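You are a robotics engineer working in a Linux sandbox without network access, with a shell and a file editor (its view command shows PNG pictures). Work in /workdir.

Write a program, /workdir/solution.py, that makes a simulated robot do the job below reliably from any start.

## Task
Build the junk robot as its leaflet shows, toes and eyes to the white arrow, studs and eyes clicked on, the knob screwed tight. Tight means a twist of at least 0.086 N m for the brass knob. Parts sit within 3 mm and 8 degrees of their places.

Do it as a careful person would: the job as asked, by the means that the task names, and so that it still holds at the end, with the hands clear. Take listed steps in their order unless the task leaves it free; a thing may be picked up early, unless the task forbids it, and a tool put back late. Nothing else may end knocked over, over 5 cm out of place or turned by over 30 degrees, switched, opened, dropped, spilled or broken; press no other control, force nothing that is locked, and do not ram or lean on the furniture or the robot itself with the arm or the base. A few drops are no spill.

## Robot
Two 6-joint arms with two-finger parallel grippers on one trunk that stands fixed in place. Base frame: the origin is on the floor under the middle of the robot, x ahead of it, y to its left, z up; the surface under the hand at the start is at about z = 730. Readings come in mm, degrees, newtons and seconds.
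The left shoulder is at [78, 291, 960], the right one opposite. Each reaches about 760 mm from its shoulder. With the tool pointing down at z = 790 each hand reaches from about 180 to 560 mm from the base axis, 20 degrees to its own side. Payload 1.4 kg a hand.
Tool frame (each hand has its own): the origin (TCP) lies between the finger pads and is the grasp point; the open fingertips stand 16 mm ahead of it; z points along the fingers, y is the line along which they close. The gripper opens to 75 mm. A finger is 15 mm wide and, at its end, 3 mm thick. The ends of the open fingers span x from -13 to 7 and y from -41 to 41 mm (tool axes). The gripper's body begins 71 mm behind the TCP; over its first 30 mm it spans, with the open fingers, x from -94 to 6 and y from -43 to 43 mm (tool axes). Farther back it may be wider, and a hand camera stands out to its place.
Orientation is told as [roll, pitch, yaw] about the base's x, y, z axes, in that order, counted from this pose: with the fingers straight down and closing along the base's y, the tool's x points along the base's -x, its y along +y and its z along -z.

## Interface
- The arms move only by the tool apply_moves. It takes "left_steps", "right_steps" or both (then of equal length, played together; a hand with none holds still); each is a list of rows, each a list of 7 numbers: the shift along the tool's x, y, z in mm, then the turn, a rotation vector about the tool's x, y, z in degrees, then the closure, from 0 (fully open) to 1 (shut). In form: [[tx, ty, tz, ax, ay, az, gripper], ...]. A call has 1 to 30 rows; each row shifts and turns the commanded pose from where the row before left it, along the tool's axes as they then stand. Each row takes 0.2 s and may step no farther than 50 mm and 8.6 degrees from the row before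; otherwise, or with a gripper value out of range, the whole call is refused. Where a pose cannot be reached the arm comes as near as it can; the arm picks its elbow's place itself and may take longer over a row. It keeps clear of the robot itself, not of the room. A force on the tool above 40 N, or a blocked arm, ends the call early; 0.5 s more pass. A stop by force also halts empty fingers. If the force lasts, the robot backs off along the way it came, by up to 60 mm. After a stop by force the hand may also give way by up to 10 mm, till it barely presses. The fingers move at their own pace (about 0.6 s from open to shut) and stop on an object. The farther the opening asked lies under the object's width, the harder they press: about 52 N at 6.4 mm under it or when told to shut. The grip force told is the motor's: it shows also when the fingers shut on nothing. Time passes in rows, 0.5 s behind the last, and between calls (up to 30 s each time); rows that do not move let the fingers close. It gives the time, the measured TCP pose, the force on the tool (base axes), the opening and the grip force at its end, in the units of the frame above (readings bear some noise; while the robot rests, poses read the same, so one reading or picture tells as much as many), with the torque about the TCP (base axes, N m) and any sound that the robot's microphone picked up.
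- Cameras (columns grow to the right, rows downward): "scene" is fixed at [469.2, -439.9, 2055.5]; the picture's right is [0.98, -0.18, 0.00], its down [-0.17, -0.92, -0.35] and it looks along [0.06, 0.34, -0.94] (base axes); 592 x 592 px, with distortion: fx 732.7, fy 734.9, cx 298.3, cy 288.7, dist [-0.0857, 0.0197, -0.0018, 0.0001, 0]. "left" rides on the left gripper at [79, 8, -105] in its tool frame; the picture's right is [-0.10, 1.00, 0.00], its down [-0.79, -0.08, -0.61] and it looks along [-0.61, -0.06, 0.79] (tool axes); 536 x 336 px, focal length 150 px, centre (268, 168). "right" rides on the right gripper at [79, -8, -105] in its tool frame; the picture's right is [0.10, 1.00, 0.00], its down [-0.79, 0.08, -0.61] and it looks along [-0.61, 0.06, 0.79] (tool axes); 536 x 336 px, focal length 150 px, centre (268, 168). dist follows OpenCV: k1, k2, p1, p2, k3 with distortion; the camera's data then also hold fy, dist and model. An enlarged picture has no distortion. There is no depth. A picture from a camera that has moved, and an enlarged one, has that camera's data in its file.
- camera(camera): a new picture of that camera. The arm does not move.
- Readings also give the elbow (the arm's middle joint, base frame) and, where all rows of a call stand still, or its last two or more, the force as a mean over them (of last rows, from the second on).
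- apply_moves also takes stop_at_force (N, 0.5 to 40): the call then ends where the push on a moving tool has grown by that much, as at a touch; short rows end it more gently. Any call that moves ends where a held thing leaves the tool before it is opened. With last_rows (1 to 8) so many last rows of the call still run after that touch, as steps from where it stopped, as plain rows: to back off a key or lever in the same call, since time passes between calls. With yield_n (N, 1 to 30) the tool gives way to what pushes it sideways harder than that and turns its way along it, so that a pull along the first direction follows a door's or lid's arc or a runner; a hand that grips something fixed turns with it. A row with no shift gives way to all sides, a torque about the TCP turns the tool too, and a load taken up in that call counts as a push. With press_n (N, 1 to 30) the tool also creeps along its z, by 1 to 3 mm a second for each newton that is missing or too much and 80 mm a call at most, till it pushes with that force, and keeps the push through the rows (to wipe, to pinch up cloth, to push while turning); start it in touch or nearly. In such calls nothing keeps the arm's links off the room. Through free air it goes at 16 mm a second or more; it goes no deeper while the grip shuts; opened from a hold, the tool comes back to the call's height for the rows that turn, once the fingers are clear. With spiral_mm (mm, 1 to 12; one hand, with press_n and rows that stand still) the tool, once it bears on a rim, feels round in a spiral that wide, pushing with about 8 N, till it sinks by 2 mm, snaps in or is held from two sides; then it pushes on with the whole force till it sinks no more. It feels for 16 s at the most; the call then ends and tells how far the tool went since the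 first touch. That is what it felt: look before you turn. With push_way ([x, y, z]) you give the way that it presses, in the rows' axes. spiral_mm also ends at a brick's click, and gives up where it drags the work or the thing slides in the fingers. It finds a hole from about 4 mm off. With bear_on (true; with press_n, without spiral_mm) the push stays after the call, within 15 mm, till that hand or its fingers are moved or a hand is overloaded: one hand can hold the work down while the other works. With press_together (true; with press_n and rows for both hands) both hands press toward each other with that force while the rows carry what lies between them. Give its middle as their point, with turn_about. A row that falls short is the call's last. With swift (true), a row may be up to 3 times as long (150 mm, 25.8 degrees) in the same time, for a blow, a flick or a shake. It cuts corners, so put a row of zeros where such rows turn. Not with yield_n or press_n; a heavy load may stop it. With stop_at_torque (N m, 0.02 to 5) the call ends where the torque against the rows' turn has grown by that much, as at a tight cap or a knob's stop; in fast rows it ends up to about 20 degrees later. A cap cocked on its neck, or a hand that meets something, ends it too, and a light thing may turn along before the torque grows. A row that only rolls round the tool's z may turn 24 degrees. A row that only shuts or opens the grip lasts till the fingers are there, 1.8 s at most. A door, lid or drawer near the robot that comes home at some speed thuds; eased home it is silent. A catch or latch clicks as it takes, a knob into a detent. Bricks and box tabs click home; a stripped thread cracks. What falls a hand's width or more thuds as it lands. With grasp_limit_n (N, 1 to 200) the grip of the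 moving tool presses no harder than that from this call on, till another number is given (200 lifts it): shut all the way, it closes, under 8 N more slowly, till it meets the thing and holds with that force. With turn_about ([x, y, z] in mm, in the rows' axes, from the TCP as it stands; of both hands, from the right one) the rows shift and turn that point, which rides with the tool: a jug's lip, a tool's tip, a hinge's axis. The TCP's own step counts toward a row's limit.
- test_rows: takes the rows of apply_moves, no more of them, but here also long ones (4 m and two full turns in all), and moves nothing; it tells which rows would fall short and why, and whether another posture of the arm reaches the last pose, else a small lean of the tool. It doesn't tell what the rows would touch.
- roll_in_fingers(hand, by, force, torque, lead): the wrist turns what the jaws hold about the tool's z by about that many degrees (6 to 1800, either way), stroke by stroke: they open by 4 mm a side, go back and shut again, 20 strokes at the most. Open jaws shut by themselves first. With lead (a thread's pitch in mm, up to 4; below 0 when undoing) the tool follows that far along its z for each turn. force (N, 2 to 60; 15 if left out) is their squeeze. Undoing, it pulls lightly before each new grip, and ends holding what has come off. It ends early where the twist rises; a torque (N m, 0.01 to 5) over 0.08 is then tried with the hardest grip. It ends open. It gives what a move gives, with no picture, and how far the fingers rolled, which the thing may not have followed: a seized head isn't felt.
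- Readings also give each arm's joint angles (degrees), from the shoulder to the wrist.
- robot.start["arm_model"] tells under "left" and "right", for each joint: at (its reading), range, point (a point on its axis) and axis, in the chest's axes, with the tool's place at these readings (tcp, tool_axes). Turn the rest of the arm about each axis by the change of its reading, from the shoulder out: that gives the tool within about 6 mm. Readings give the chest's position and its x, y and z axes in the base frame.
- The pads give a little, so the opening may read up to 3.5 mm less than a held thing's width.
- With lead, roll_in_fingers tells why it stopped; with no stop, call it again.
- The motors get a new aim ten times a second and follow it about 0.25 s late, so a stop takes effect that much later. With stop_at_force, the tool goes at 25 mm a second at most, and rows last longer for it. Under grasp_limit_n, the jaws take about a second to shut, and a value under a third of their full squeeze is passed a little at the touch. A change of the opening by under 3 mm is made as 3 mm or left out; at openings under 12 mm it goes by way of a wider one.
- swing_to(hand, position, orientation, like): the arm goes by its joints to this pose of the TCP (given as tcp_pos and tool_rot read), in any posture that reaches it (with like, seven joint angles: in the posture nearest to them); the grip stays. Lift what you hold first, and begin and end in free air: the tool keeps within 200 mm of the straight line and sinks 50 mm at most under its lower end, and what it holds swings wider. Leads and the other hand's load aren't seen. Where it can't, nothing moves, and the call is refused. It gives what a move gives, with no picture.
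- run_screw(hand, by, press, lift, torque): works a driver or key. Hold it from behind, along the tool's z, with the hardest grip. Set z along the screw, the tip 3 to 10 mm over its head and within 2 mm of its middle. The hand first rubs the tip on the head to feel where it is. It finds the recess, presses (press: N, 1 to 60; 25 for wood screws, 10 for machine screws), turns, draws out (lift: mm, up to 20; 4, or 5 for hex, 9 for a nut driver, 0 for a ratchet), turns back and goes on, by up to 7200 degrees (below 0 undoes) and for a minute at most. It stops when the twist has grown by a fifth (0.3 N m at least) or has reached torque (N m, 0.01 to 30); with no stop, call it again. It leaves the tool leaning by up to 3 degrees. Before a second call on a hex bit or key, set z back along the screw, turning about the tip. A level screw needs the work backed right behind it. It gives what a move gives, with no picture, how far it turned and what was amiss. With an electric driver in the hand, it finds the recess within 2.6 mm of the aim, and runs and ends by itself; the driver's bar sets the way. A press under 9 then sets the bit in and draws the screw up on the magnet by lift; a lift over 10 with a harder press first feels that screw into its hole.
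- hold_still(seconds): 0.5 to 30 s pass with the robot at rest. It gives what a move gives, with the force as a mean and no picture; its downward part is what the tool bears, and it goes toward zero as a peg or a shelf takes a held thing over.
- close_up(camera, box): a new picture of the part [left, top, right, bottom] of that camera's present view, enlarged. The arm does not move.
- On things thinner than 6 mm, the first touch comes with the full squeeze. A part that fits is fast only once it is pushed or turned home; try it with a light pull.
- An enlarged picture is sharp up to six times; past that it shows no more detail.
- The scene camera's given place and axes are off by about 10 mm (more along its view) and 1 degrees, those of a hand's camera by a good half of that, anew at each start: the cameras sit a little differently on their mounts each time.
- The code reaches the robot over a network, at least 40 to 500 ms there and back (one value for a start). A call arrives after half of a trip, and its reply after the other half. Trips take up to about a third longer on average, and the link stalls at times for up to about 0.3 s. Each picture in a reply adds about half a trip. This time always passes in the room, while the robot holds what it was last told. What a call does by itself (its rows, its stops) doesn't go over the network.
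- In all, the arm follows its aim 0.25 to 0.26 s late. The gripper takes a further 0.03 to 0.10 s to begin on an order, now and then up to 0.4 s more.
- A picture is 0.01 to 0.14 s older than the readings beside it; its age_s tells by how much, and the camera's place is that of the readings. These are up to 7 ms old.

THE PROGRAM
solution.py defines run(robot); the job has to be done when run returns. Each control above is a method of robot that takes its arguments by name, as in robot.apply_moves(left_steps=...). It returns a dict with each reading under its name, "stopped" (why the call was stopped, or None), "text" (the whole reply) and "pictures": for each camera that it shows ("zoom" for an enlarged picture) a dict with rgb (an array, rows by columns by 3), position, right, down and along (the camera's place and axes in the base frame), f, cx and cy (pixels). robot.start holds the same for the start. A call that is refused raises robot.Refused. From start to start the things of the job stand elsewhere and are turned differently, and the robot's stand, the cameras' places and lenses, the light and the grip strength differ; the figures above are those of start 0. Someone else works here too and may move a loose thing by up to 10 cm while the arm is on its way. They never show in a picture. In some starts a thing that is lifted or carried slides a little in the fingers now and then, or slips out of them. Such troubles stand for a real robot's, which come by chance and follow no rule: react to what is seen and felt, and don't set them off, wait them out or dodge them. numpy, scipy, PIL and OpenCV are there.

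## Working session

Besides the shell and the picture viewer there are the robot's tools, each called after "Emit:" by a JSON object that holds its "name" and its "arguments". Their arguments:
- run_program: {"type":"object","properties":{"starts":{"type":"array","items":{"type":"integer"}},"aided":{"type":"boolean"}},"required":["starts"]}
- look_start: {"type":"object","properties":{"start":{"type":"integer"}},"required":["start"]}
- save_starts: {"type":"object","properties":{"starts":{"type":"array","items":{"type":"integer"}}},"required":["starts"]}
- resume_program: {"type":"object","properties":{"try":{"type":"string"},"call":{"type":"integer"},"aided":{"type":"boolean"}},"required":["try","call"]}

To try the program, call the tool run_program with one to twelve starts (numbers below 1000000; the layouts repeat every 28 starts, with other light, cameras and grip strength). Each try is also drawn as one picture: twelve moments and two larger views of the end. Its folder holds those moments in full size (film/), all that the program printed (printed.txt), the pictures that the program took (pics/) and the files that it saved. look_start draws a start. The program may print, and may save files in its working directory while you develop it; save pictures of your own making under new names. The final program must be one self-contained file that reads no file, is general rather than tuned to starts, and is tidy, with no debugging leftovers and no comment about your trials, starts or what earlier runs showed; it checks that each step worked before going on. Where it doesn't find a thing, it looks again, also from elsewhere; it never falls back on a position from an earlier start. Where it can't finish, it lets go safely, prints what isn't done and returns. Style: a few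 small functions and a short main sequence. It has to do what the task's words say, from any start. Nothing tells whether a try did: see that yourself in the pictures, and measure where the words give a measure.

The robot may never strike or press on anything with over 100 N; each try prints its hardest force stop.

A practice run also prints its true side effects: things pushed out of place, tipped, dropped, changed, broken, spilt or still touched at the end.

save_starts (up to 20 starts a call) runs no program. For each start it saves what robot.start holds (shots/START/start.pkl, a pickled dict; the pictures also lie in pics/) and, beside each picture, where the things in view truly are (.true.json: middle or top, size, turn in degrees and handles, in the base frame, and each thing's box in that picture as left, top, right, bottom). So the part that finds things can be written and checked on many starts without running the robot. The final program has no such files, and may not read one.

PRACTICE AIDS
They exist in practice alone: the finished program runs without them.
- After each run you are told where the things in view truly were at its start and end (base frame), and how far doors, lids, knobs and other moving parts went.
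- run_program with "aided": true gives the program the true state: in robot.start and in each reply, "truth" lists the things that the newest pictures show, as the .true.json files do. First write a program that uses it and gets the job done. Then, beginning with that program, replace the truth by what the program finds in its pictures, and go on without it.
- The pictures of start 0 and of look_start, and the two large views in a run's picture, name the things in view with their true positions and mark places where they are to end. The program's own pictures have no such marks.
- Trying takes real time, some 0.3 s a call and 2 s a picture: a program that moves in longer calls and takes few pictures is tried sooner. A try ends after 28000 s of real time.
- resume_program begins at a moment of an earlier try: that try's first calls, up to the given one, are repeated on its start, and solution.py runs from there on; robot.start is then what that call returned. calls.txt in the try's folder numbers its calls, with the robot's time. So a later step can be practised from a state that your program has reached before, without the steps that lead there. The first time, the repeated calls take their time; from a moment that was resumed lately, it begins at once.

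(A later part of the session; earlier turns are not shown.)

```bash
cd /workdir/dev; cat src/4_vision.py src/6_arm.py
```

```text
# ---------------------------------------------------------------- fitting shapes to pictures

def spread(shift_mm, turn_deg):
    return np.r_[np.broadcast_to(shift_mm, 3), np.broadcast_to(turn_deg, 3) * DEG]


def spread_in(T, shift_mm, turn_deg):
    """The covariance of a spread that is given along the axes of T."""
    axes = block_diag(T[:3, :3], T[:3, :3]) * spread(shift_mm, turn_deg)
    return axes @ axes.T


def flat(shift_mm, turn_deg):
    return spread([shift_mm, shift_mm, 0.001], [0.001, 0.001, turn_deg])


class View:
    """An enlarged picture and the camera that took it."""

    def __init__(self, picture, camera):
        self.rgb, self.f, self.camera = picture["rgb"], picture["f"], camera
        self.middle = np.array([picture["cx"], picture["cy"]]) - 0.5
        self.size = np.array(self.rgb.shape[1::-1])
        self.smooth = cv2.GaussianBlur(self.rgb.astype(np.float32), (0, 0), 0.7)

    def pixels(self, points):
        c = apply(inv(self.camera.T), points)
        return c[..., :2] / np.maximum(c[..., 2:], 1) * self.f + self.middle

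    def colours(self, pixels):
        return cv2.remap(self.smooth, pixels.astype(np.float32), None, cv2.INTER_LINEAR,
                         borderMode=cv2.BORDER_REPLICATE) * self.camera.gain

    def inside(self, pixels, margin=3):
        return ((pixels > margin) & (pixels < self.size - 1 - margin)).all(-1)

    def covers(self, body):
        depth = apply(inv(self.camera.T), body.centre)[2] - body.shape.radius
        return depth < 10 or self.inside(self.pixels(body.centre), -1.5 * self.f * body.shape.radius / depth)


def tints(rgb):
    red, green, blue = np.moveaxis(np.log(rgb + 12), -1, 0)
    return red - green, blue - green, (red + green + blue) / 3 - np.float32(np.log(140))


def likeness(tint, colour):
    """From 0 to 1, how well tints go with an entry of COLOURS; glare may have paled them."""
    (a, b, light), (red, blue, slack, least, most) = tint, colour
    depth = np.clip((a * red + b * blue) / (red ** 2 + blue ** 2 + 1e-9), 0.9 - 6 * np.minimum(slack, 0.06), 1.3)
    off = ((a - depth * red) ** 2 + (b - depth * blue) ** 2) / slack ** 2
    return np.exp(-0.5 * (off + ((light - np.clip(light, least, most)) / 0.15) ** 2))


def visible(eye, points, bodies):
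    """Which points none of the bodies hide from the eye."""
    rays, lengths, seen = unit(points - eye), norm(points - eye), np.ones(len(points), bool)
    for body in bodies:
        i = np.flatnonzero(passes(eye, rays, lengths, body.centre, body.shape.radius) & seen)
        if len(i):
            seen[i] = ~body.shape.hides(apply(inv(body.T), eye), rays[i] @ body.T[:3, :3], lengths[i])
    return seen


def outline(view, body, others, most=250):
    """Points on a body's visible outline and creases: place, pixel, outward direction, piece."""
    eye, rows, R = view.camera.T[:3, 3], body.shape.edges, body.T[:3, :3]
    back = unit(apply(inv(body.T), eye) - rows[:, :3])
    f, g = (back * rows[:, 6:9]).sum(1), (back * rows[:, 9:12]).sum(1)
    sharp = (rows[:, 6:9] * rows[:, 9:12]).sum(1) < body.shape.crease
    rows = rows[(f * g < 0) | ((f > 0.15) & (g > 0.15) & sharp)]
    points = apply(body.T, rows[:, :3])
    pixels = view.pixels(points)
    i = np.flatnonzero(view.inside(pixels))
    i = i[np.sort(np.unique(pixels[i] // 2 @ [1, 4096], return_index=True)[1])[:2 * most]]
    i = i[visible(eye, points[i], {body, *others})][:most]
    rows, points, pixels = rows[i], points[i], pixels[i]
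    across = unit(view.pixels(points + 0.01 * rows[:, 3:6] @ R.T) - pixels)[:, ::-1] * [1, -1]
    out = view.pixels(points + 0.01 * (rows[:, 6:9] + rows[:, 9:12]) @ R.T) - pixels
    return points, pixels, across * np.sign((out * across).sum(1))[:, None], rows[:, -1].astype(int)


def contrast(a, b):
    """How much two colours differ; shading counts little."""
    d = a - b
    grey = d.mean(-1, keepdims=True)
    return norm(2 * (d - grey) + 0.6 * grey)


def edges_near(view, pixels, across, expected, reach):
    """Edges of the picture across each outline point: which point, offset in pixels, strength."""
    line = pixels[:, None] + across[:, None] * np.arange(-reach - 2, reach + 3)[:, None]
    side = across[:, None, ::-1] * [1, -1]
    left, right = view.colours(line - side), view.colours(line + side)
    colour = (left + right) / 2
    slope = np.maximum(contrast(colour[:, 2:], colour[:, :-2]) - contrast(left, right)[:, 1:-1], 0)
    a, b, c = slope[:, :-2], slope[:, 1:-1], slope[:, 2:]
    level = b / (colour[:, 2:-2].mean(2) + 25)
    i, k = np.nonzero((b >= a) & (b > c) & (level > 0.02))
    offset = k - reach + (a - c)[i, k] / (2 * (a - 2 * b + c)[i, k])
    inner, outer = (likeness(tints(colour[i, k + n]), expected[i].T) if len(i) else 0 for n in (0, 4))
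    vivid = norm(expected[i, :2]) > 0.25
    level = level[i, k] * (0.25 + 0.75 * inner) * (1 - 0.5 * outer * vivid)
    return i, offset, level / (level + 0.06) * (0.7 + 0.3 * inner)


def search(J, i, offset, strength, reach, covariance):
    """The change of poses, drawn from their spread, that lays most outline points on edges."""
    table = np.zeros((len(J), 2 * reach + 3), np.float32)
    table[i, np.rint(offset).astype(int) + reach + 1] = strength ** 2
    some = RANDOM.permutation(len(J))[:200]
    tries = RANDOM.standard_normal((1000, J.shape[1])) @ np.linalg.cholesky(covariance).T
    for blur in np.maximum(reach / np.array([4, 6, 9, 13, 20]), 0.8):
        wide = cv2.GaussianBlur(cv2.dilate(table[some], np.ones((1, 2 * int(blur) + 1))), (0, 1), blur)
        wide[:, [0, -1]] = 0
        column = np.clip(np.rint(tries @ J[some].T).astype(int) + reach + 1, 0, 2 * reach + 2)
        best = tries[np.argsort(-wide[np.arange(len(some)), column].sum(1))[:50]]
        a, b, c = best[RANDOM.integers(0, 50, (3, 950))]
        tries = np.vstack([best, a + 0.4 * (b - c)])
    return best[0]


def fit(views, bodies, free, others=(), reaches=(12, 5, 3)):
    """Move the free bodies and cameras until the outlines of the bodies lie on the pictures' edges.

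    free gives for each the spread of its shift and turn. Returns each body's share of matched outline.
    """
    covariance = block_diag(*[np.diag(np.square(s)) if np.ndim(s) == 1 else s for s in free.values()])
    prior, x = np.linalg.inv(covariance), np.zeros(len(covariance))
    before = [(b.local @ inv(b.T), b.T) for b in free]
    for reach in reaches:
        found, total = [], 0
        for view in views:
            for n, body in enumerate(bodies):
                points, pixels, across, piece = outline(view, body, [*bodies, *others]) if view.covers(body) else [[]] * 4
                if len(points) < 4:
                    continue
                c = apply(inv(view.camera.T), points)
                g = np.c_[across, -(across * c[:, :2]).sum(1) / c[:, 2]] * view.f / c[:, 2:] @ view.camera.T[:3, :3].T
                J = np.hstack([np.c_[g, np.cross(points - b.T[:3, 3], g)] * (body.rides(b) - (b is view.camera))
                               for b in free])
                i, offset, strength = edges_near(view, pixels, across, body.shape.colours[piece], reach)
                found.append((J, np.full(len(J), n), i + total, offset, strength))
                total += len(J)
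        if not found:
            return np.zeros(len(bodies))
        J, owner, i, offset, strength = map(np.concatenate, zip(*found))
        step = search(J, i, offset, strength, reach, covariance) if reach == reaches[0] > 6 else 0 * x
        for blur in np.geomspace(max(reach / 5, 1), max(reach / 12, 0.7), 6):
            pull = strength ** 2 * np.exp(-0.5 * ((offset - (J @ step)[i]) / blur) ** 2)
            weight = np.bincount(i, pull, total)
            aim = np.bincount(i, pull * offset, total) / (weight + 1e-12)
            weight = weight / (weight + 0.15)
            A = J.T * weight / (2 * blur) ** 2
            step = np.linalg.solve(A @ J + prior, A @ aim - prior @ x)
        x += step
        for b, (to_carrier, T), change in zip(free, before, x.reshape(-1, 6)):
            b.local = rigid(to_carrier @ twisted(T, change))
    return np.bincount(owner, weight, len(bodies)) / (np.bincount(owner, minlength=len(bodies)) + 5)


def keep_best(bodies, attempt, variants, enough=np.inf):
    """Try variants of a fit, each from the bodies' present poses, until one scores enough. Returns the best score."""
    def put(poses):
        for body, local in zip(bodies, poses):
            body.local = local

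    start, results = [body.local for body in bodies], []
    for variant in variants:
        put(start)
        results.append((attempt(variant), [body.local for body in bodies]))
        if results[-1][0] > enough:
            break
    score, best = max(results, key=lambda r: r[0])
    put(best)
    return score


def surface(view, body, others, most=300):
    """Colours seen on a body's visible surface, and the piece of each."""
    eye, rows = view.camera.T[:3, 3], body.shape.skin
    rows = rows[(unit(apply(inv(body.T), eye) - rows[:, :3]) * rows[:, 3:6]).sum(1) > 0.25]
    rows = rows[view.inside(view.pixels(apply(body.T, rows[:, :3])))][:most]
    rows = rows[visible(eye, apply(body.T, rows[:, :3]), {body, *others})]
    if not len(rows):
        return np.zeros((0, 3)), np.zeros(0, int)
    return view.colours(view.pixels(apply(body.T, rows[None, :, :3])))[0], rows[:, -1].astype(int)


def colour_match(views, body, others):
    """From 0 to 1, how well the pictures show a body's colours where it is thought to be."""
    colours, piece = map(np.concatenate, zip(*[surface(view, body, others) for view in views]))
    names = np.array([p.colour for p in body.shape.pieces])[piece]
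    like = likeness(tints(colours), body.shape.colours[piece].T)
    groups = [like[names == name] for name in set(names) - set(VAGUE)]
    return sum(g.sum() / np.sqrt(len(g)) for g in groups) / (sum(np.sqrt(len(g)) for g in groups) + 0.5)
# ---------------------------------------------------------------- the arms

LINKS = ((Z, (0, 0, 0)), (Y, (20, 0, 0)), (Y, (0, 0, 264)), (Y, (245, 0, 60)), (Z, (74, 0, 0)), (X, (0, 0, 0)))
FLANGE = pose(rot(Y * np.pi / 2), (166.35, 0, -44.05))
LOWEST = np.array([-135, -80, -54, -80, -81, -111]) * DEG
HIGHEST = np.array([135, 110, 79, 81, 81, 111]) * DEG
FRICTION = np.array([0.45, 1.4, 1.1, 1.0, 0.9, 0.75]) * DEG
STIFFNESS = np.array([75, 78, 80, 13, 13, 13]) * 1000.0
BREAKAWAY = np.array([0.7, 2.6, 2.1, 1.7, 1.3, 1.4]) * DEG


def frames(q):
    """The poses of an arm's links and, last, of its tool, seen from its shoulder."""
    chain = [np.eye(4)]
    for (axis, offset), turn in zip(LINKS, q):
        chain.append(chain[-1] @ pose(rot(axis * turn), offset))
    return chain[1:] + [chain[-1] @ FLANGE]


def joints(T):
    """The joint angles for one tool pose or many, seen from the shoulder; beyond the limits where out of reach."""
    def turned(a, b, by):
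        return a * np.cos(by) + b * np.sin(by), b * np.cos(by) - a * np.sin(by)

    x, y, z, p = T[..., :3, :].T
    wrist = p - 166.35 * z - 44.05 * x
    swing = heading(wrist)
    (zx, zy), (yx, yy) = turned(z[0], z[1], swing), turned(y[0], y[1], swing)
    pitch, aside = np.arctan2(-z[2], zx), np.pi / 2 - arccos(zy)
    yz, yx = turned(y[2], yx, pitch)
    out, up = np.hypot(*wrist[:2]) - 20 - 74 * np.cos(pitch), wrist[2] + 74 * np.sin(pitch)
    upper, fore, span = 264, np.hypot(245, 60), np.hypot(out, up)
    shoulder = np.arctan2(out, up) - arccos((upper ** 2 + span ** 2 - fore ** 2) / (2 * upper * span))
    elbow = np.arctan2(245, -60) - arccos((upper ** 2 + fore ** 2 - span ** 2) / (2 * upper * fore))
    return np.array([swing, shoulder, elbow, pitch - shoulder - elbow, aside, np.arctan2(yz, turned(yx, yy, aside)[1])]).T


def levers(q):
    """The lever in metres with which the hand's weight bears on each joint."""
    q, pitch = q.T, q[..., 1:4].sum(-1)
    wrist, none = (0.074 + 0.09 * np.cos(q[4])) * np.cos(pitch), 0 * pitch
    elbow = wrist / 2 + 0.252 * np.cos(q[1] + q[2] - 0.24)
    return np.array([none, elbow + 0.4 * np.sin(q[1]), elbow, wrist, -0.09 * np.sin(q[4]) * np.sin(pitch), none]).T


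def leeway(q):
    """How far the joints are from their limits; below zero where they cannot be taken."""
    return np.minimum(q - LOWEST, HIGHEST - q).min(-1)


def fingers(T, gap):
    return [Body(FINGER, T @ pose(np.diag([1, s, 1]), Y * s * gap / 2)) for s in (1, -1)]


class Camera(Body):
    def __init__(self, robot, name):
        self.robot, self.name, self.data = robot, name, robot.start["pictures"][name]
        axes = Rotation.from_matrix(np.array([self.data[k] for k in ("right", "down", "along")]).T)
        super().__init__(None, pose(axes.as_matrix(), self.data["position"]))
        self.size, self.gain = np.array(self.data["rgb"].shape[1::-1]), np.ones(3, np.float32)

    def pixels(self, points):
        c = apply(inv(self.T), points)
        u = c[..., :2] / np.maximum(c[..., 2:], 1)
        u = u * (1 + self.data.get("dist", [0])[0] * np.minimum(norm(u), 1)[..., None] ** 2)
        return u * self.data["f"] + [self.data["cx"], self.data["cy"]]

    def zoom(self, middle, half):
        half = self.size * np.clip(np.max(half / self.size), 1 / 12, 1 / 2)
        middle = np.clip(middle, half, self.size - half)
        corners = [int(round(v)) for v in (*(middle - half), *(middle + half))]
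        return View(self.robot.close_up(camera=self.name, box=corners)["pictures"]["zoom"], self)

    def view(self, centre, radius):
        """A picture of what lies within a radius of a point."""
        pixels = self.pixels(centre + radius * np.vstack([self.T[:3, :2].T, -self.T[:3, :2].T]))
        return self.zoom(pixels.mean(0), np.ptp(pixels, axis=0) / 2)


class Arm:
    """One arm: its readings, what it was told, and how its true pose differs from the one read."""

    def __init__(self, robot, side, crew):
        self.robot, self.side, self.crew, self.sign = robot, side, crew, 1 if side == "left" else -1
        self.shoulder, self.camera = np.array([60.0, 300 * self.sign, 960]), Camera(robot, side)
        self.errors, self.bias, self.sightings = np.zeros(21), np.zeros(6), []
        self.lead, self.breakaway = np.array([-FRICTION, FRICTION]), np.array([BREAKAWAY, BREAKAWAY])
        self.held, self.opening, self.clicks = None, 75.0, 0
        self.trunk, self.berth, self.mishaps, self.astray = Body(TRUNK, np.eye(4)), 18, [], True
        self.mount = inv(shift(self.shoulder) @ self.pose_read(robot.start)) @ self.camera.T
        self.read(robot.start)
        self.told = self.q

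    def pose_read(self, reply):
        R = Rotation.from_euler("xyz", reply[self.side + "_tool_rot"], degrees=True).as_matrix() @ DOWN
        return pose(R, reply[self.side + "_tcp_pos"] - self.shoulder)

    def read(self, reply):
        self.q, self.gap = joints(self.pose_read(reply)), reply[self.side + "_finger_gap"]
        self.force = np.array(reply[self.side + "_contact_force"])
        self.refresh()

    def refresh(self):
        self.camera.T = self.tool(self.q) @ self.mount

    @property
    def T(self):
        return self.camera.T @ inv(self.mount)

    @property
    def hold(self):
        """The pose of the held part in the tool's frame."""
        return self.mount @ self.held.local

    def believe_camera(self):
        """Take the camera's fitted pose as true for the postures near this one."""
        self.bias = self.bias + (self.solve(self.T) - self.q).clip(-0.1, 0.1)

    def links(self, q, errors=None):
        e = self.errors if errors is None else errors
        q = q + e[3:9] + (self.bias if errors is None else 0)
        chain = shift(self.shoulder + e[:3]) @ frames(q + e[9:15] * levers(q))
        chain[-1] = chain[-1] @ pose(rot(e[18:]), e[15:18])
        return chain

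    def tool(self, q):
        """Where the tool truly is when the joints read q."""
        return self.links(q)[-1]

    def solve(self, T):
        """What the joints read when the tool truly is at T."""
        e = self.errors
        q = joints(shift(-self.shoulder - e[:3]) @ T @ inv(pose(rot(e[18:]), e[15:18])))
        return q - e[9:15] * levers(q) - e[3:9] - self.bias

    def strain(self, T):
        """How unwelcome the posture for a tool pose is: near the joints' limits, or near one in which a step failed."""
        q = self.solve(T)
        spare, luck = leeway(q), sum(np.exp(-(norm(q - mishap) / 0.5) ** 2) for mishap in self.mishaps)
        cost = np.exp(-abs(spare) / (6 * DEG)) + 0.15 * q[..., 4] ** 2 + 0.045 * q[..., 5] ** 2 + 0.7 * luck
        return np.where(spare < 0, np.inf, cost)

    def hand(self, T, gap):
        return fingers(T, gap) + [Body(HAND, T), Body(STALK, T), Body(LENS, T @ self.mount)]

    def bodies(self, q=None, gap=None, laden=True):
        chain = self.links(self.q if q is None else q)
        load = [Body(self.held.shape, chain[-1] @ self.hold)] if self.held and laden else []
        return self.hand(chain[-1], gap or self.gap) + load + [Body(WRIST, chain[3]), Body(FOREARM, chain[2])]

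    def whole(self, q=None, laden=True):
        """All of the arm, with the berth that the other arm has to give it."""
        upper = Body(UPPER_ARM, self.links(self.q if q is None else q)[1])
        return [Body(b.shape, b.T, self.berth) for b in self.bodies(q, laden=laden) + [upper]]

    def call(self, control, **arguments):
        try:
            reply = getattr(self.robot, control)(**arguments)
        except self.robot.Refused as refusal:
            raise Trouble(refusal) from None
        for arm in self.crew:
            arm.read(reply)
        self.clicks += any(sound in str(reply.get("heard")) for sound in ("snap", "click"))
        return reply

    def resync(self):
        """Make the commanded pose known again: it becomes the pose read."""
        self.told, self.astray, T = self.q, True, frames(self.q)[-1]
        turn = Rotation.from_matrix(T[:3, :3] @ DOWN).as_euler("xyz", degrees=True)
        with suppress(Trouble):
            self.call("swing_to", hand=self.side, position=(T[:3, 3] + self.shoulder).tolist(), orientation=turn.tolist())
            self.astray = False

    def play(self, commands, **options):
        """Send joint commands, one a row."""
        path = [self.told]
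        for q in commands:
            x = twist(frames(path[-1])[-1], frames(q)[-1])
            path += list(np.linspace(path[-1], q, int(max(norm(x[:3]) / 47, norm(x[3:]) / DEG / 8.2)) + 2)[1:])
        for first in range(0, len(path) - 1, 30):
            chunk = path[first:first + 31]
            steps = [inv(frames(a)[-1]) @ frames(b)[-1] for a, b in zip(chunk, chunk[1:])]
            rows = [np.r_[s[:3, 3], rotvec(s[:3, :3]) / DEG, 1 - self.opening / 75].tolist() for s in steps]
            reply = self.call("apply_moves", **{self.side + "_steps": rows}, **options)
            self.told = chunk[-1]
            if reply["stopped"] or "short by" in reply["text"]:
                self.trunk.berth += 4 * ("robot's body" in reply["text"])
                for arm in self.crew:
                    arm.berth += 4 * ("other arm" in reply["text"])
                self.resync()
                raise Trouble(reply["stopped"]) if reply["stopped"] else Blocked(f"the {self.side} arm falls short")
        return reply

    def glide(self, way, pace=30.0, free=True, **options):
        """Go through joint waypoints at pace mm a row, leading each joint by its friction."""
        path = [self.q]
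        for q in np.clip(way, LOWEST - 3 * DEG, HIGHEST + 3 * DEG):
            d = abs(q - path[-1])
            lengths = [twist(frames(a)[-1], frames(a + (q - path[-1]) / 20)[-1]) for a in np.linspace(path[-1], q, 4)]
            rows = max(max(norm(t[:3]), norm(t[3:]) * 300) for t in lengths) * 20 / pace
            path += list(np.linspace(path[-1], q, int(max(rows, d.max() * 150 / pace)) + 2)[1:])
        path, sense, turned = np.array(path), np.zeros(6), self.q
        commands = []
        for n in range(1, len(path)):
            ahead = np.where(abs(path[n] - turned) > 0.1 * DEG, np.sign(path[n] - turned), 0)
            sense, turned = np.where(ahead, ahead, sense), np.where(ahead, path[n], turned)
            lead = self.lead.mean(0) + sense * np.ptp(self.lead, axis=0) / 2
            if n == 1 or abs(lead - (commands[-1] - path[n - 1])).max() > DEG:
                commands.append(path[n - 1] + (self.lead.mean(0) + lead) / 2)
            commands.append(path[n] + lead)
        reply = self.play(commands + [commands[-1]] * 2 + [path[-1] + self.lead.mean(0)], **options)
        if free:
            miss = np.clip(path[-1] - self.q, -0.6 * DEG, 0.6 * DEG)
            self.lead += 0.5 * miss * [sense < 0, sense > 0]
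            self.lead = np.clip(self.lead * [[-1], [1]], 0.1 * FRICTION, 2.2 * FRICTION) * [[-1], [1]]
        return reply

    def go(self, T, pace, free=True, **options):
        """Take the tool to a pose by the straight way."""
        x = twist(self.T, T)
        count = int(max(norm(x[:3]), norm(x[3:]) * 150) / 15) + 1
        return self.glide([self.solve(twisted(self.T, x * (n + 1) / count)) for n in range(count)], pace, free, **options)

    def circle(self, centre, turn, pace, sink=0.0, **options):
        """Swing the tool round the upright line through a point."""
        poses = [shift(-Z * sink) @ about(centre, Z * t) @ self.T for t in np.linspace(0, turn, int(abs(turn) * 4) + 2)]
        return self.glide([self.solve(T) for T in poses[1:]], pace, False, **options)

    def nudge(self, change):
        """Turn joints by a fraction of a degree, each with a short pulse past its friction."""
        before, side, sense = self.q, (change > 0).astype(int), np.sign(change)
        rest = before + self.lead.mean(0)
        self.play([rest + sense * self.breakaway[side, range(6)] + 2 * np.clip(change, -0.8 * DEG, 0.8 * DEG), rest + change])
        self.breakaway[side, range(6)] += np.clip(1.2 * sense * (change - (self.q - before)), -0.4 * DEG, 0.3 * DEG)
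        self.breakaway = np.clip(self.breakaway, 0.4 * BREAKAWAY, 1.7 * BREAKAWAY)

    def sway(self, q, point):
        """How a point (in the tool's frame) moves with each joint."""
        chain = self.links(q)
        axes = [T[:3, :3] @ axis for T, (axis, _) in zip(chain, LINKS)]
        return np.cross(axes, apply(chain[-1], point) - chain[:-1, :3, 3])

    def stroke(self, q, point, way):
        """The one joint that moves a point most nearly that way: its turn for a mm, and the way it truly goes."""
        sway = self.sway(q, point)
        n = np.argmax(abs(sway @ way) / (norm(sway) + 25))
        sense = np.sign(sway[n] @ way)
        return np.eye(6)[n] * sense / norm(sway[n]), unit(sway[n]) * sense

    def trim(self, goal, points, axis, across, along):
        """Nudge the tool until points (in the tool's frame) are where the goal has them, within the two tolerances."""
        W = ((EYE - np.outer(axis, axis)) / across + np.outer(axis, axis) / along) / np.sqrt(len(points))
        wrist, misses = [3, 4, 5][:1 + len(points)], []
        for n in range(14):
            miss = ((apply(goal, points) - apply(self.T, points)) @ W).ravel()
            misses.append(norm(miss))
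            if misses[-1] < 1 or n > np.argmin(misses) + 5 or leeway(self.q) < -2.5 * DEG:
                break
            J, choices = np.hstack([self.sway(self.q, point) @ W for point in points]), []
            for used, price in ((wrist, 0), (wrist + [0], 0.3), (wrist + [1], 0.6), (wrist + [2], 0.6)):
                change = np.zeros(6)
                change[used] = np.linalg.solve(J[used] @ J[used].T + 200 * np.eye(len(used)), J[used] @ miss)
                choices.append((norm(change @ J - miss) ** 2 + 800 * change @ change + price, change))
            change = min(choices, key=lambda c: c[0])[1]
            self.nudge(change * (norm(J) * abs(change) > 0.4) / max(1, abs(change).max() / (1.5 * DEG)))
        log("  trim" if misses[-1] < 1 else "  trim failed", n, np.linalg.solve(W, miss[:3]))

    def push(self, force, point):
        """Press with a force at a point (in the tool's frame), then ease off."""
        lead = self.sway(self.q, point) @ force / STIFFNESS
        ramp = np.r_[np.linspace(0, 1, int(norm(force) / 2) + 2), 1, 1, 1, 0.7, 0.4, 0.1]
        return self.play(self.q + self.lead.mean(0) + np.outer(ramp, lead))

    def grip(self, opening, **options):
        self.opening = float(np.clip(opening, 0, 75))
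        return self.play([self.told], **options)
```

```bash
cd /workdir/dev; cat src/7_cell.py src/8_find.py
```

```text
# ---------------------------------------------------------------- the workplace

OPEN = 16.0
FIRM = 200
TIGHT = 0.13
HOME = 1.8


class Part(Body):
    """One of the things of the job; it is sure once the pictures leave no doubt about how it lies."""

    def __init__(self, kind):
        super().__init__(kind, None)
        self.regrips, self.sure = 0, False


class Cell:
    """The robot and what it knows of the things around it."""

    def __init__(self, robot):
        self.scene, self.arms = Camera(robot, "scene"), []
        self.parts = [Part(k) for k in (STAND, SHOE, SHOE, REEL, REEL, CHINA, CHINA, TIN, STUD, STUD, COG, LIMB, LIMB,
                                        COLLAR, HEAD, EYEBALL, EYEBALL, DOME, BLUE, KNOB)]
        self.stand, self.tin, self.head = (next(p for p in self.parts if p.shape is k) for k in (STAND, TIN, HEAD))
        self.arms += [Arm(robot, side, self.arms) for side in ("left", "right")]
        self.board, self.easel, self.fixed = None, None, []
        self.seats, self.phantoms, self.changed, self.patience = leaflet(self), [], False, 30

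    def other(self, arm):
        return self.arms[arm is self.arms[0]]

    def resting(self, *but):
        return [p for p in self.parts if p.T is not None and p not in but and all(p is not a.held for a in self.arms)]

    def built(self, *but):
        return [p for p in self.resting(*but) if p.rides(self.stand)]

    def loose(self, *kinds):
        return [p for p in self.resting(self.stand) if not p.carrier and p.shape in (kinds or [p.shape])]

    def obstacles(self, arm, *but):
        return [arm.trunk] + self.fixed + self.resting(*but)

    def screens(self):
        """All that may hide something from a camera."""
        bodies = [p for p in self.parts if p.T is not None] + [self.board, self.arms[0].trunk]
        for arm in self.arms:
            for body in arm.whole(laden=False):
                body.attach(arm.camera)
                bodies.append(body)
        return bodies


def way_is_free(arm, a, b, obstacles, slack):
    """Whether the straight way between two postures keeps clear; near its ends, slack will do."""
    length = abs(b - a) @ [450, 400, 350, 240, 170, 130]
    for t in RANDOM.permutation(np.linspace(0, 1, int(length / 40) + 3)[1:-1]):
        wanted = min(14, slack[0] + t * length / 15, slack[1] + (1 - t) * length / 15)
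        if clearance(arm.bodies(a + t * (b - a)), obstacles) < wanted:
            return False
    return True


def escape(arm, q, obstacles):
    """Postures on a straight way from q out into the open."""
    T, gap = arm.tool(q), clearance(arm.bodies(q), obstacles, OPEN)
    back, trials = -T[:3, 2], [(2 * gap - 5, [q])]
    along = (T @ arm.hold)[:3, 2] if arm.held else T[:3, 0] * np.sign(T[2, 0])
    ways = [back, Z, back + Z, back * [1, 1, 0.1], along, along + back] + [X, X + Z] * int(clearance(arm.bodies(q), [arm.trunk]) < 10)
    for way in unit(np.array(ways)) if gap < OPEN else ():
        path, gaps = [q], [gap]
        while gaps[-1] < OPEN and len(path) < 14 and gaps[-1] > min(gap - 2, 1):
            ahead = arm.solve(shift(way * 10 * len(path)) @ T)
            if leeway(ahead) < -DEG:
                break
            path.append(ahead)
            gaps.append(clearance(arm.bodies(ahead), obstacles, OPEN))
            trials.append((min(gaps[1:]) + gaps[-1] - 0.3 * len(path) - 5 * max(0, min(gap, 6) - min(gaps)), list(path)))
    return max(trials, key=lambda t: t[0])[1]


def step_aside(arm, q, attempt):
    """A posture near q: at first one straight above it, later also one drawn in or shifted at random."""
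    choice = RANDOM.integers(3) * (attempt > 7)
    if choice == 1:
        drawn_in = np.r_[q[0], RANDOM.uniform([-60, -10, 0], [0, 40, 60]) * DEG, q[4:] * RANDOM.uniform(0.5, 1)]
        return q + RANDOM.uniform(0.1, 1) * (drawn_in - q)
    way = RANDOM.normal(0, 45, 3) if choice else Z * RANDOM.uniform(20, min(50 + 25 * attempt, 240))
    return arm.solve(shift(way) @ arm.tool(q))


def route(arm, start, goal, obstacles):
    """Joint waypoints from one posture to another around the obstacles, or None. Ways grow from both ends until they meet."""
    def branch(path):
        return path, clearance(arm.bodies(path[-1]), obstacles) - 2

    def joins(a, b):
        return way_is_free(arm, a[0][-1], b[0][-1], obstacles, (a[1], b[1]))

    trees = [branch([start])], [branch([goal])]
    if joins(trees[0][0], trees[1][0]):
        return [goal]
    for attempt in range(500):
        own, other = trees[attempt % 2], trees[1 - attempt % 2]
        parent = own[RANDOM.integers(len(own)) * (attempt > 20)]
        new = branch(parent[0] + [step_aside(arm, parent[0][-1], attempt)])
        if leeway(new[0][-1]) > 0 and new[1] >= min(12, parent[1]) and joins(parent, new):
            own.append(new)
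            for partner in other[:1] + other[1:][-2:]:
                if joins(new, partner):
                    return (new[0] + partner[0][::-1])[::1 - attempt % 2 * 2][1:]
    return None


def move(cell, arm, goal):
    """Take an arm to a posture, round all that is in its way."""
    if goal is arm.q:
        return
    other, way = cell.other(arm).whole(), None
    obstacles = cell.obstacles(arm) + other
    if clearance(arm.whole(goal), other) > -15:
        out, home = escape(arm, arm.q, obstacles), escape(arm, goal, obstacles)[::-1]
        way = route(arm, out[-1], home[0], obstacles)
    if way is None:
        raise Blocked(f"no free way for the {arm.side} arm")
    arm.bias = arm.bias * np.exp(-(norm(goal - arm.q) / 0.5) ** 2)
    for leg, pace in ((out[1:], 10), (way, 25 if arm.held else 33), (home[1:], 10)):
        if leg:
            arm.glide(leg, pace)


def travel(cell, arm, goal):
    """Take an arm to a posture; the other arm makes room where it has to."""
    try:
        move(cell, arm, goal)
    except Blocked:
        move(cell, cell.other(arm), folded(cell, cell.other(arm)))
        move(cell, arm, goal)


def folded(cell, arm):
    """The posture in which an arm is at its side, out of the scene camera's view of the board."""
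    postures = [np.array([swing * arm.sign, -25, 25, 70, 0, 0]) * DEG for swing in range(75, 0, -15)]
    return next((q for q in postures if clearance(arm.bodies(q), [arm.trunk] + cell.fixed) > 10), postures[-1])


def park(cell, *arms):
    for arm in arms or cell.arms:
        if abs(folded(cell, arm) - arm.q).max() > 3 * DEG:
            travel(cell, arm, folded(cell, arm))
        if arm.astray:
            arm.resync()


def aiming(arm, target, distance, bearing, lean, dip=0.0):
    """The posture whose camera looks at a target from a distance, the tool leaning toward a bearing."""
    R = rot(Z * bearing) @ rot(-Y * lean) @ DOWN
    sight = R @ rot(Y * dip) @ arm.mount[:3, 2]
    return arm.solve(pose(R, target - distance * sight - R @ arm.mount[:3, 3]))


def measure_mount(arm):
    """Find where a hand's camera truly sits, from its pictures of the fingers."""
    def attempt(_):
        return [fit([view], pair, {lens: doubt * spread(1, 0.09)}, [Body(HAND, shift(Z * 2))], reaches).min()
                for (view, pair), doubt, reaches in zip(shots, (6, 2), ((70, 20, 8, 3), (20, 8, 4, 3)))][-1]

    lens, shots = Body(None, arm.mount), []
    lens.gain = arm.camera.gain
    for opening in (25, 70):
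        arm.grip(opening)
        shots.append((arm.camera.view(apply(arm.T, [0, 0, 4]), 36), fingers(np.eye(4), arm.gap)))
        shots[-1][0].camera = lens
    keep_best([lens], attempt, range(5))
    arm.mount = lens.T
    arm.refresh()


def learn_errors(arm):
    """Fit the arm's error model to the places where its camera was found."""
    scale = np.r_[25, 25, 3, [3 * DEG] * 6, np.array([0.01, 2, 3, 6, 6, 0.01]) * DEG, spread(1, 0.4)]

    def misses(x):
        return np.array([twist(arm.links(q, x * scale)[-1] @ arm.mount, T) / spread(1, 0.23) for q, T in arm.sightings])

    x = arm.errors / scale
    for _ in range(4):
        now = misses(x)
        trust = 1 / np.sqrt(1 + (norm(now) / max(2 * np.median(norm(now)), 3)) ** 4)[:, None]
        J = np.array([((misses(x + 1e-3 * e) - now) * trust).ravel() / 1e-3 for e in np.eye(len(x))])
        x = x - np.linalg.solve(J @ J.T + np.eye(len(x)), J @ (now * trust).ravel() + x)
    arm.errors, arm.bias = x * scale, np.zeros(6)
    arm.refresh()


def calibrate(cell, arm):
    """Look at the board from many sides and learn how the arm's readings are off."""
    def sighting(doubt):
        reach, free = int(view.f * doubt / 60) + 7, {arm.camera: doubt * spread(1, 0.17)}
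        return np.sort(fit([view], marks, free, cell.screens(), (reach, reach // 3, 4, 3)))[-6:].mean()

    marks, wanted = [cell.board] + cell.resting(), 12
    park(cell, cell.other(arm))
    for _ in range(2000):
        known = len(arm.sightings)
        target = apply(cell.board.T, RANDOM.uniform([-130, -80, 0], [130, 80, 0]))
        bearing = heading(target - arm.shoulder) + (known > 1) * RANDOM.uniform(0.2, 1.3) * (-1) ** (known // 3)
        q = aiming(arm, target, RANDOM.uniform(220, 420), bearing, RANDOM.uniform(-15, 25 + 40 * (known > 2)) * DEG,
                   RANDOM.uniform(15, 35) * DEG)
        berth = 70 if known < 3 else 35
        if leeway(q) < 2 * DEG or clearance(arm.bodies(q), cell.obstacles(arm), berth) < berth:
            continue
        travel(cell, arm, q)
        view = arm.camera.view(target, 170)
        if known < 2:
            balance(cell, view)
        if keep_best([arm.camera], sighting, [16 if known == 0 else 6 if known < 4 else 3] * 4, 0.6) > 0.5:
            arm.sightings.append((arm.q, arm.camera.T))
            learn_errors(arm)
            arm.trunk.T = about(arm.shoulder, Z * arm.errors[3] / 2) @ shift(arm.errors[:3])
        if len(arm.sightings) == wanted:
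            log(arm.errors[:3], arm.errors[3:15] / DEG, arm.errors[15:18], arm.errors[18:] / DEG)
            return
    raise Trouble(f"the {arm.side} camera does not find the board")


def snap(*a):
    pass


def log(*a):
    print(*[np.round(x, 2) if isinstance(x, (float, np.ndarray)) else x for x in a], flush=True)
# ---------------------------------------------------------------- finding things

def ground(cell, points):
    """Height of the table, the board or the stand's foot under each point."""
    on_board = (abs(apply(inv(cell.board.T), points)[..., :2]) < BOARD.pieces[0].half[:2]).all(-1)
    on_stand = cell.stand.T is not None and norm((points - cell.stand.T[:3, 3])[..., :2]) < 56
    return cell.board.T[2, 3] - 12 * ~on_board + 16 * on_stand


def ray(view, pixels):
    u = (pixels - view.middle) / view.f
    return np.concatenate([u, np.ones_like(u[..., :1])], -1) @ view.camera.T[:3, :3].T


def settle(cell, body, eye):
    """Slide a body along the line of sight until it lies on what is under it."""
    sight = (body.centre - eye) / (body.centre - eye)[2]
    for _ in range(3):
        points = apply(body.T, np.vstack([body.shape.cloud, body.shape.corners]))
        body.T = shift(sight * (ground(cell, points) - points[:, 2]).max()) @ body.T


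def paint(view, bodies, canvas, values=None, corner=0, scale=1):
    """Draw the bodies' pieces on a canvas from far to near."""
    pieces = [(apply(b.T, p.corners), p.colour) for b in bodies for p in b.shape.pieces]
    depths = [apply(inv(view.camera.T), corners)[:, 2].min() for corners, _ in pieces]
    for n in np.argsort(depths)[::-1]:
        if depths[n] > 5:
            hull = cv2.convexHull(np.rint((view.pixels(pieces[n][0]) - corner) * scale * 8).astype(np.int32))
            cv2.fillConvexPoly(canvas, hull, values[pieces[n][1]] if values else 1, shift=3)
    return canvas


def ways_to_lie(cell, kind, place):
    """Orientations that a part may have at a place: resting on a face, or leaning over the board's edge."""
    out = abs(apply(inv(cell.board.T), place)[:2]) - BOARD.pieces[0].half[:2]
    outward = cell.board.T[:3, out.argmax()] * np.sign(apply(inv(cell.board.T), place)[out.argmax()])
    leans = [a for a in (11, 28, 45, 60) if abs(out.max()) < kind.radius * (1 + (kind is LIMB)) and a * kind.radius < 1150]
    for lean, rest in [(0, r) for r in kind.rests] + [(a, r) for a in leans for r in kind.rests if abs(r[2, 2]) > 0.99 or a < 15]:
        count = 1 if kind.plain and abs(rest[2, 2]) > 0.99 else int(np.clip(kind.radius * 1.3, 18, 60))
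        yield lean, [rot(np.cross(Z, outward) * lean * DEG) @ rot(Z * 2 * np.pi * n / count) @ rest for n in range(count)]


def best_guesses(cell, view, maps, kind, frame):
    """For each way to lie, the pose in which a kind of part covers the colours in a frame of the picture best."""
    eye, sight = view.camera.T[:3, 3], ray(view, frame[:2] + frame[2:] / 2)
    place = eye + sight * (cell.board.T[2, 3] + min(kind.centre[2], 30) - eye[2]) / sight[2]
    density = view.f / apply(inv(view.camera.T), place)[2]
    scale = min(1, (10 + 0.45 * kind.radius) / kind.radius / density)
    half = int(1.2 * kind.radius * density * scale) + 4
    reach = half + int(0.4 * half + (frame[2:].max() / 3 + 35 * density * (kind.radius > 40)) * scale)
    corner = view.pixels(place) - reach / scale
    names = sorted({p.colour for p in kind.pieces} - set(VAGUE))
    crops = [cv2.warpAffine(maps[n], np.c_[2 * np.eye(2), -corner] * scale, (2 * reach, 2 * reach)) for n in names]
    values, guesses = {n: k + 1 for k, n in enumerate(names + VAGUE)}, []
    for lean, turns in ways_to_lie(cell, kind, place):
        trials = []
        for R in turns:
            body = Body(kind, pose(R, place - R @ kind.centre))
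            stamp = paint(view, [body], np.zeros((2 * half, 2 * half), np.uint8), values,
                          view.pixels(place) - half / scale, scale)
            masks = [np.float32(stamp == values[n]) for n in names]
            masks = [m / np.sqrt(m.sum() + 9) / sum(np.sqrt(k.sum()) for k in masks) for m in masks]
            rim = np.float32((cv2.dilate(stamp, np.ones((5, 5))) > 0) & (stamp == 0))
            masks[names.index(kind.pieces[0].colour)] -= 0.8 * rim / rim.sum()
            match = sum(cv2.matchTemplate(c, np.float32(m), cv2.TM_CCORR) for c, m in zip(crops, masks))
            _, score, _, at = cv2.minMaxLoc(match)
            body.T = shift(eye + ray(view, corner + np.add(at, half) / scale) * view.f / density - place) @ body.T
            trials.append((score, lean, body))
        trials.sort(key=lambda t: -t[0])
        opposite = [t for t in trials if np.trace(t[2].T[:3, :3].T @ trials[0][2].T[:3, :3]) < 0]
        guesses += trials[:1] + opposite[:1]
    top = max(g[0] for g in guesses)
    return sorted([g for g in guesses if g[0] > max(0.3, top - 0.15)], key=lambda g: g[1] / 500 - g[0])[:6]


def colour_maps(cell, view, kinds, screens):
    """For each colour of these kinds, where the picture (at half size) shows it, apart from known things."""
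    sight = ray(view, np.dstack(np.meshgrid(*[np.arange(0, n, 8) for n in view.size])))
    eye = view.camera.T[:3, 3]
    below = apply(inv(cell.board.T), eye + sight * (cell.board.T[2, 3] - eye[2]) / np.minimum(sight[..., 2:], -0.01))
    known = paint(view, [b for b in screens if b is not cell.board], np.zeros(view.size[::-1], np.uint8))
    free = cv2.dilate(known, np.ones((3, 3)))[::2, ::2] == 0
    table = (abs(below[..., :2]) < [420, 230 + 120 * (TIN in kinds)]).all(-1)
    free &= table.repeat(4, 0).repeat(4, 1)[:free.shape[0], :free.shape[1]]
    tint = tints(view.smooth[::2, ::2] * view.camera.gain)
    return {name: np.float32(likeness(tint, COLOURS[name]) * free) for name in {p.colour for k in kinds for p in k.pieces}}


def credit(views, body, screens, edge_score):
    """How believable a fitted pose is; most parts lie as they are meant to."""
    up = abs(body.T[2, 2]) if body.shape.ends_alike else body.T[2, 2]
    return edge_score * np.sqrt(colour_match(views, body, screens)) - 0.03 * (up < 0.999) - 0.03 * (up < 0.75)


def turn_right_way(views, body, screens):
    """Give a body half a turn if its marks clearly show on another side. Returns whether they do."""
    def evidence(T):
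        marks, others = Body(kind.marks, T), [Body(kind, T)] + [b for b in screens if b is not body]
        colours, piece = map(np.concatenate, zip(*[surface(view, marks, others) for view in views]))
        red, blue, light = tints(colours)
        tint = (-0.35 * blue, blue, light + 0.2) if kind is TIN else (red, blue, light)  # its peg mirrors the teal
        return (likeness(tint, kind.marks.colours[piece].T) - 0.35).sum()

    kind = body.shape
    poses = [kind.flipped(body.T, axis) for axis in [0 * X, Z] + [X, Y] * (kind is HEAD)]
    scores = [evidence(T) + 5 * (T is poses[0]) for T in poses] if kind.marks else [0]
    log("  marks", np.array(scores)) if kind.marks else 0
    body.T = poses[np.argmax(scores)]
    return np.argmax(scores) > 0


def proposals(cell, view, kinds, screens):
    """Scored poses for parts of these kinds in one picture."""
    maps, found = colour_maps(cell, view, kinds, screens), []
    for kind in kinds:
        mask = sum(maps[piece.colour] for piece in kind.pieces[:1 + (kind is REEL)]) > 0.5
        mask = cv2.morphologyEx(np.uint8(mask), cv2.MORPH_OPEN, np.ones((2, 2)))
        for blob in cv2.connectedComponentsWithStats(cv2.dilate(mask, np.ones((2, 2))))[2][1:] * [2, 2, 2, 2, 4]:
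            depth = (cell.board.T[2, 3] - view.camera.T[2, 3]) / ray(view, blob[:2] + blob[2:4] / 2)[2]
            if not 0.6 * kind.pieces[0].radius < np.sqrt(blob[4]) * depth / view.f < 3 * kind.radius:
                continue
            for _, lean, body in best_guesses(cell, view, maps, kind, blob[:4]):
                tilt = 0.12 if lean or 0.1 < abs(body.T[2, 2]) < 0.99 else 1e-4
                for reaches in ((int(3 * view.f / depth) + 4, 4), (3, 3)):
                    settle(cell, body, view.camera.T[:3, 3])
                    score = fit([view], [body], {body: [1.5, 1.5, 0.01, tilt, tilt, 0.1]}, screens, reaches)[0]
                found.append((credit([view], body, screens, score), body))
    return found


def overlap(a, b):
    return any(p.distance(apply(inv(b.T) @ a.T, [q.centre for q in a.shape.pieces])).min() < 1
               for p in b.shape.pieces) or clearance([a], [b]) < -3


def recognise(cell, view):
    """Give a pose to each part that has none and that shows in a picture."""
    for large in (True, False):
        kinds = [k for k in dict.fromkeys(p.shape for p in cell.parts if p.T is None) if (k.radius > 30) == large]
        for score, body in sorted(proposals(cell, view, kinds, cell.screens()) if kinds else [], key=lambda f: -f[0]):
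            lost = [p for p in cell.parts if p.T is None and p.shape is body.shape]
            taken = cell.resting() + [p for p in cell.phantoms if p.shape is body.shape]
            if lost and score > 0.3 and not any(overlap(body, p) for p in taken):
                turn_right_way([view], body, cell.screens())
                lost[0].T, lost[0].sure = body.T, score > 0.5 and body.T[2, 2] > 0.9999 and not on_edge(cell, body)
                log("found", body.shape.name, score, body.centre, np.arccos(body.T[2, 2].clip(-1, 1)) / DEG, lost[0].sure)


def on_edge(cell, body):
    return np.ptp(ground(cell, apply(body.T, body.shape.corners))) > 0


def notice_changes(cell, view):
    """Forget the poses of those loose parts that a picture does not show where they were."""
    notice_turning(cell, view)
    for part in cell.loose():
        size = part.shape.radius * view.f / norm(part.centre - view.camera.T[:3, 3])
        if size < 8 or not view.inside(view.pixels(part.centre), size):
            continue
        body, screens = Body(part.shape, part.T), [b for b in cell.screens() if b is not part]
        if (len(surface(view, body, screens)[1]) > 0.5 * len(surface(view, body, [])[1]) + 5
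                and colour_match([view], body, screens) < 0.2
                and fit([view], [body], {body: spread(1, 1)}, screens, (5, 3))[0] < 0.3):
            log("gone", part.shape.name, part.centre)
            part.T, cell.changed = None, True


def notice_turning(cell, view):
    """Correct the poses of the stand and of the head on it where a picture clearly shows them otherwise."""
    def attempt(turn):
        if turn is None:
            return 1.2 * fit([view], bodies, {part: flat(0.5 * bool(play) + 0.01, 0.3)}, cell.screens(), (4, 3)).sum() + 0.15
        part.T = part.T @ pose(rot(Z * turn * DEG))
        return fit([view], bodies, {part: flat(play + 0.01, 10)}, cell.screens(), (25, 8, 4, 3)).sum() - abs(turn) / 500

    for part, play, turns in ((cell.stand, 3, [None, 0]), (cell.head, 0, [None, 0, -25, 25, -50, 50])):
        bodies, start = [p for p in cell.built() if p.rides(part)], part.T
        if bodies and cell.tin.rides(cell.stand):
            keep_best([part], attempt, turns, 0.75 * len(bodies))
            log("turned", part.shape.name, twist(start, part.T) / spread(1, 1)) if norm(twist(start, part.T) / spread(1, 1)) > 2 else 0


def survey(cell):
    """One sharp picture of the board and its surroundings, joined from enlarged ones."""
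    camera = cell.scene
    spots = camera.pixels(apply(cell.board.T, [[x, y, z] for x in range(-380, 400, 20) for y in range(-220, 240, 20)
                                               for z in (0, 100 * (abs(x) < 260 and abs(y) < 170))]))
    spots = spots[((spots > 0) & (spots < camera.size)).all(1)]
    side = max(camera.data["f"] * 250 / norm(cell.board.centre - camera.T[:3, 3]), camera.size[0] / 6.2)
    tiles = [camera.zoom(spots.min(0) + (n + 0.5) * side, side * 0.53) for n in np.unique((spots - spots.min(0)) // side, axis=0)]
    f = min(t.f for t in tiles)
    middle = np.max([t.middle * f / t.f for t in tiles], 0)
    size = (middle + np.max([(t.size - t.middle) * f / t.f for t in tiles], 0)).astype(int)
    rgb = np.zeros((*size[::-1], 3), np.uint8)
    for t in tiles:
        warp = np.c_[np.eye(2) * f / t.f, middle - t.middle * f / t.f]
        cv2.warpAffine(t.rgb, warp, size, rgb, cv2.INTER_LINEAR, cv2.BORDER_TRANSPARENT)
    return View({"rgb": rgb, "f": f, "cx": middle[0] + 0.5, "cy": middle[1] + 0.5}, camera)


def greenness(colours):
    red, blue, _ = tints(colours)
    return -(red + blue) / 2


def find_board(cell):
    """The board's pose, roughly: where a grey rectangle of its size lies on the green table."""
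    view, step = View(cell.scene.data, cell.scene), 6
    places = np.dstack(np.meshgrid(np.arange(50, 900, step), np.arange(-450, 550, step), BOARD_LEVEL))
    colours = view.colours(cell.scene.pixels(places))
    green, lit = greenness(colours), (tints(colours)[2] > -0.7) & view.inside(cell.scene.pixels(places))
    grey = np.float32(np.sign(np.percentile(green[lit], 90) - 0.065 - green) * lit)
    trials = []
    for turn in np.arange(-90, 90, 2) * DEG:
        offsets = np.dstack(np.meshgrid(*[np.arange(-60, 61) * step] * 2)) @ rot(Z * turn)[:2, :2]
        outside = (abs(offsets) - BOARD.pieces[0].half[:2]).max(2)
        _, score, _, at = cv2.minMaxLoc(cv2.filter2D(grey, -1, np.select([abs(outside + 20) < 20, abs(outside - 20) < 20], [1.0, -1.0])))
        trials.append((score, pose(rot(Z * turn), places[at[1], at[0]])))
    T = max(trials, key=lambda t: t[0])[1]
    T = T if T[:3, 1] @ T[:3, 3] > 0 else T @ pose(rot(Z * np.pi))
    cell.board, cell.easel = Body(BOARD, T), Body(EASEL, T @ shift([30, 185, -12]))
    cell.fixed += [cell.board, cell.easel, Body(TABLE, T), Body(WALL, T)]


def find_easel(cell, view):
    """Where the leaflet stands: along its foot the table's green ends."""
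    def step(T):
        green = greenness(view.colours(view.pixels(apply(T, strips))))
        return np.minimum(green[:2].mean(0) - green[2:].mean(0), 0.1).sum()

    strips = np.dstack(np.meshgrid(np.arange(-210, 211, 10), [-7, -3, 3, 7], 0))
    cell.easel.T = max((cell.board.T @ pose(rot(Z * turn * DEG), (x, y, -12)) for turn in range(-16, 17)
                        for x in range(-100, 160, 15) for y in range(195, 300, 3)), key=step)


def balance(cell, view):
    """Set a camera's gain so that the board looks middle grey."""
    view.camera.gain *= 128 / np.median(surface(view, cell.board, cell.screens())[0], 0)


def align_scene(cell):
    """Correct the scene camera's pose on the board's edges, then find the parts."""
    whole, free = cell.scene.view(cell.board.centre, 360), {cell.scene: [7, 7, 15, .012, .012, .015]}
    keep_best([cell.scene], lambda _: fit([whole], [cell.board], free, cell.screens(), (40, 12, 4, 3))[0], range(4))
    view = survey(cell)
    log("board", fit([view], [cell.board], {cell.scene: [5, 5, 8, .004, .004, .002]}, cell.screens(), (6, 4, 3)))
    balance(cell, view)
    find_easel(cell, whole)
    recognise(cell, view)
```

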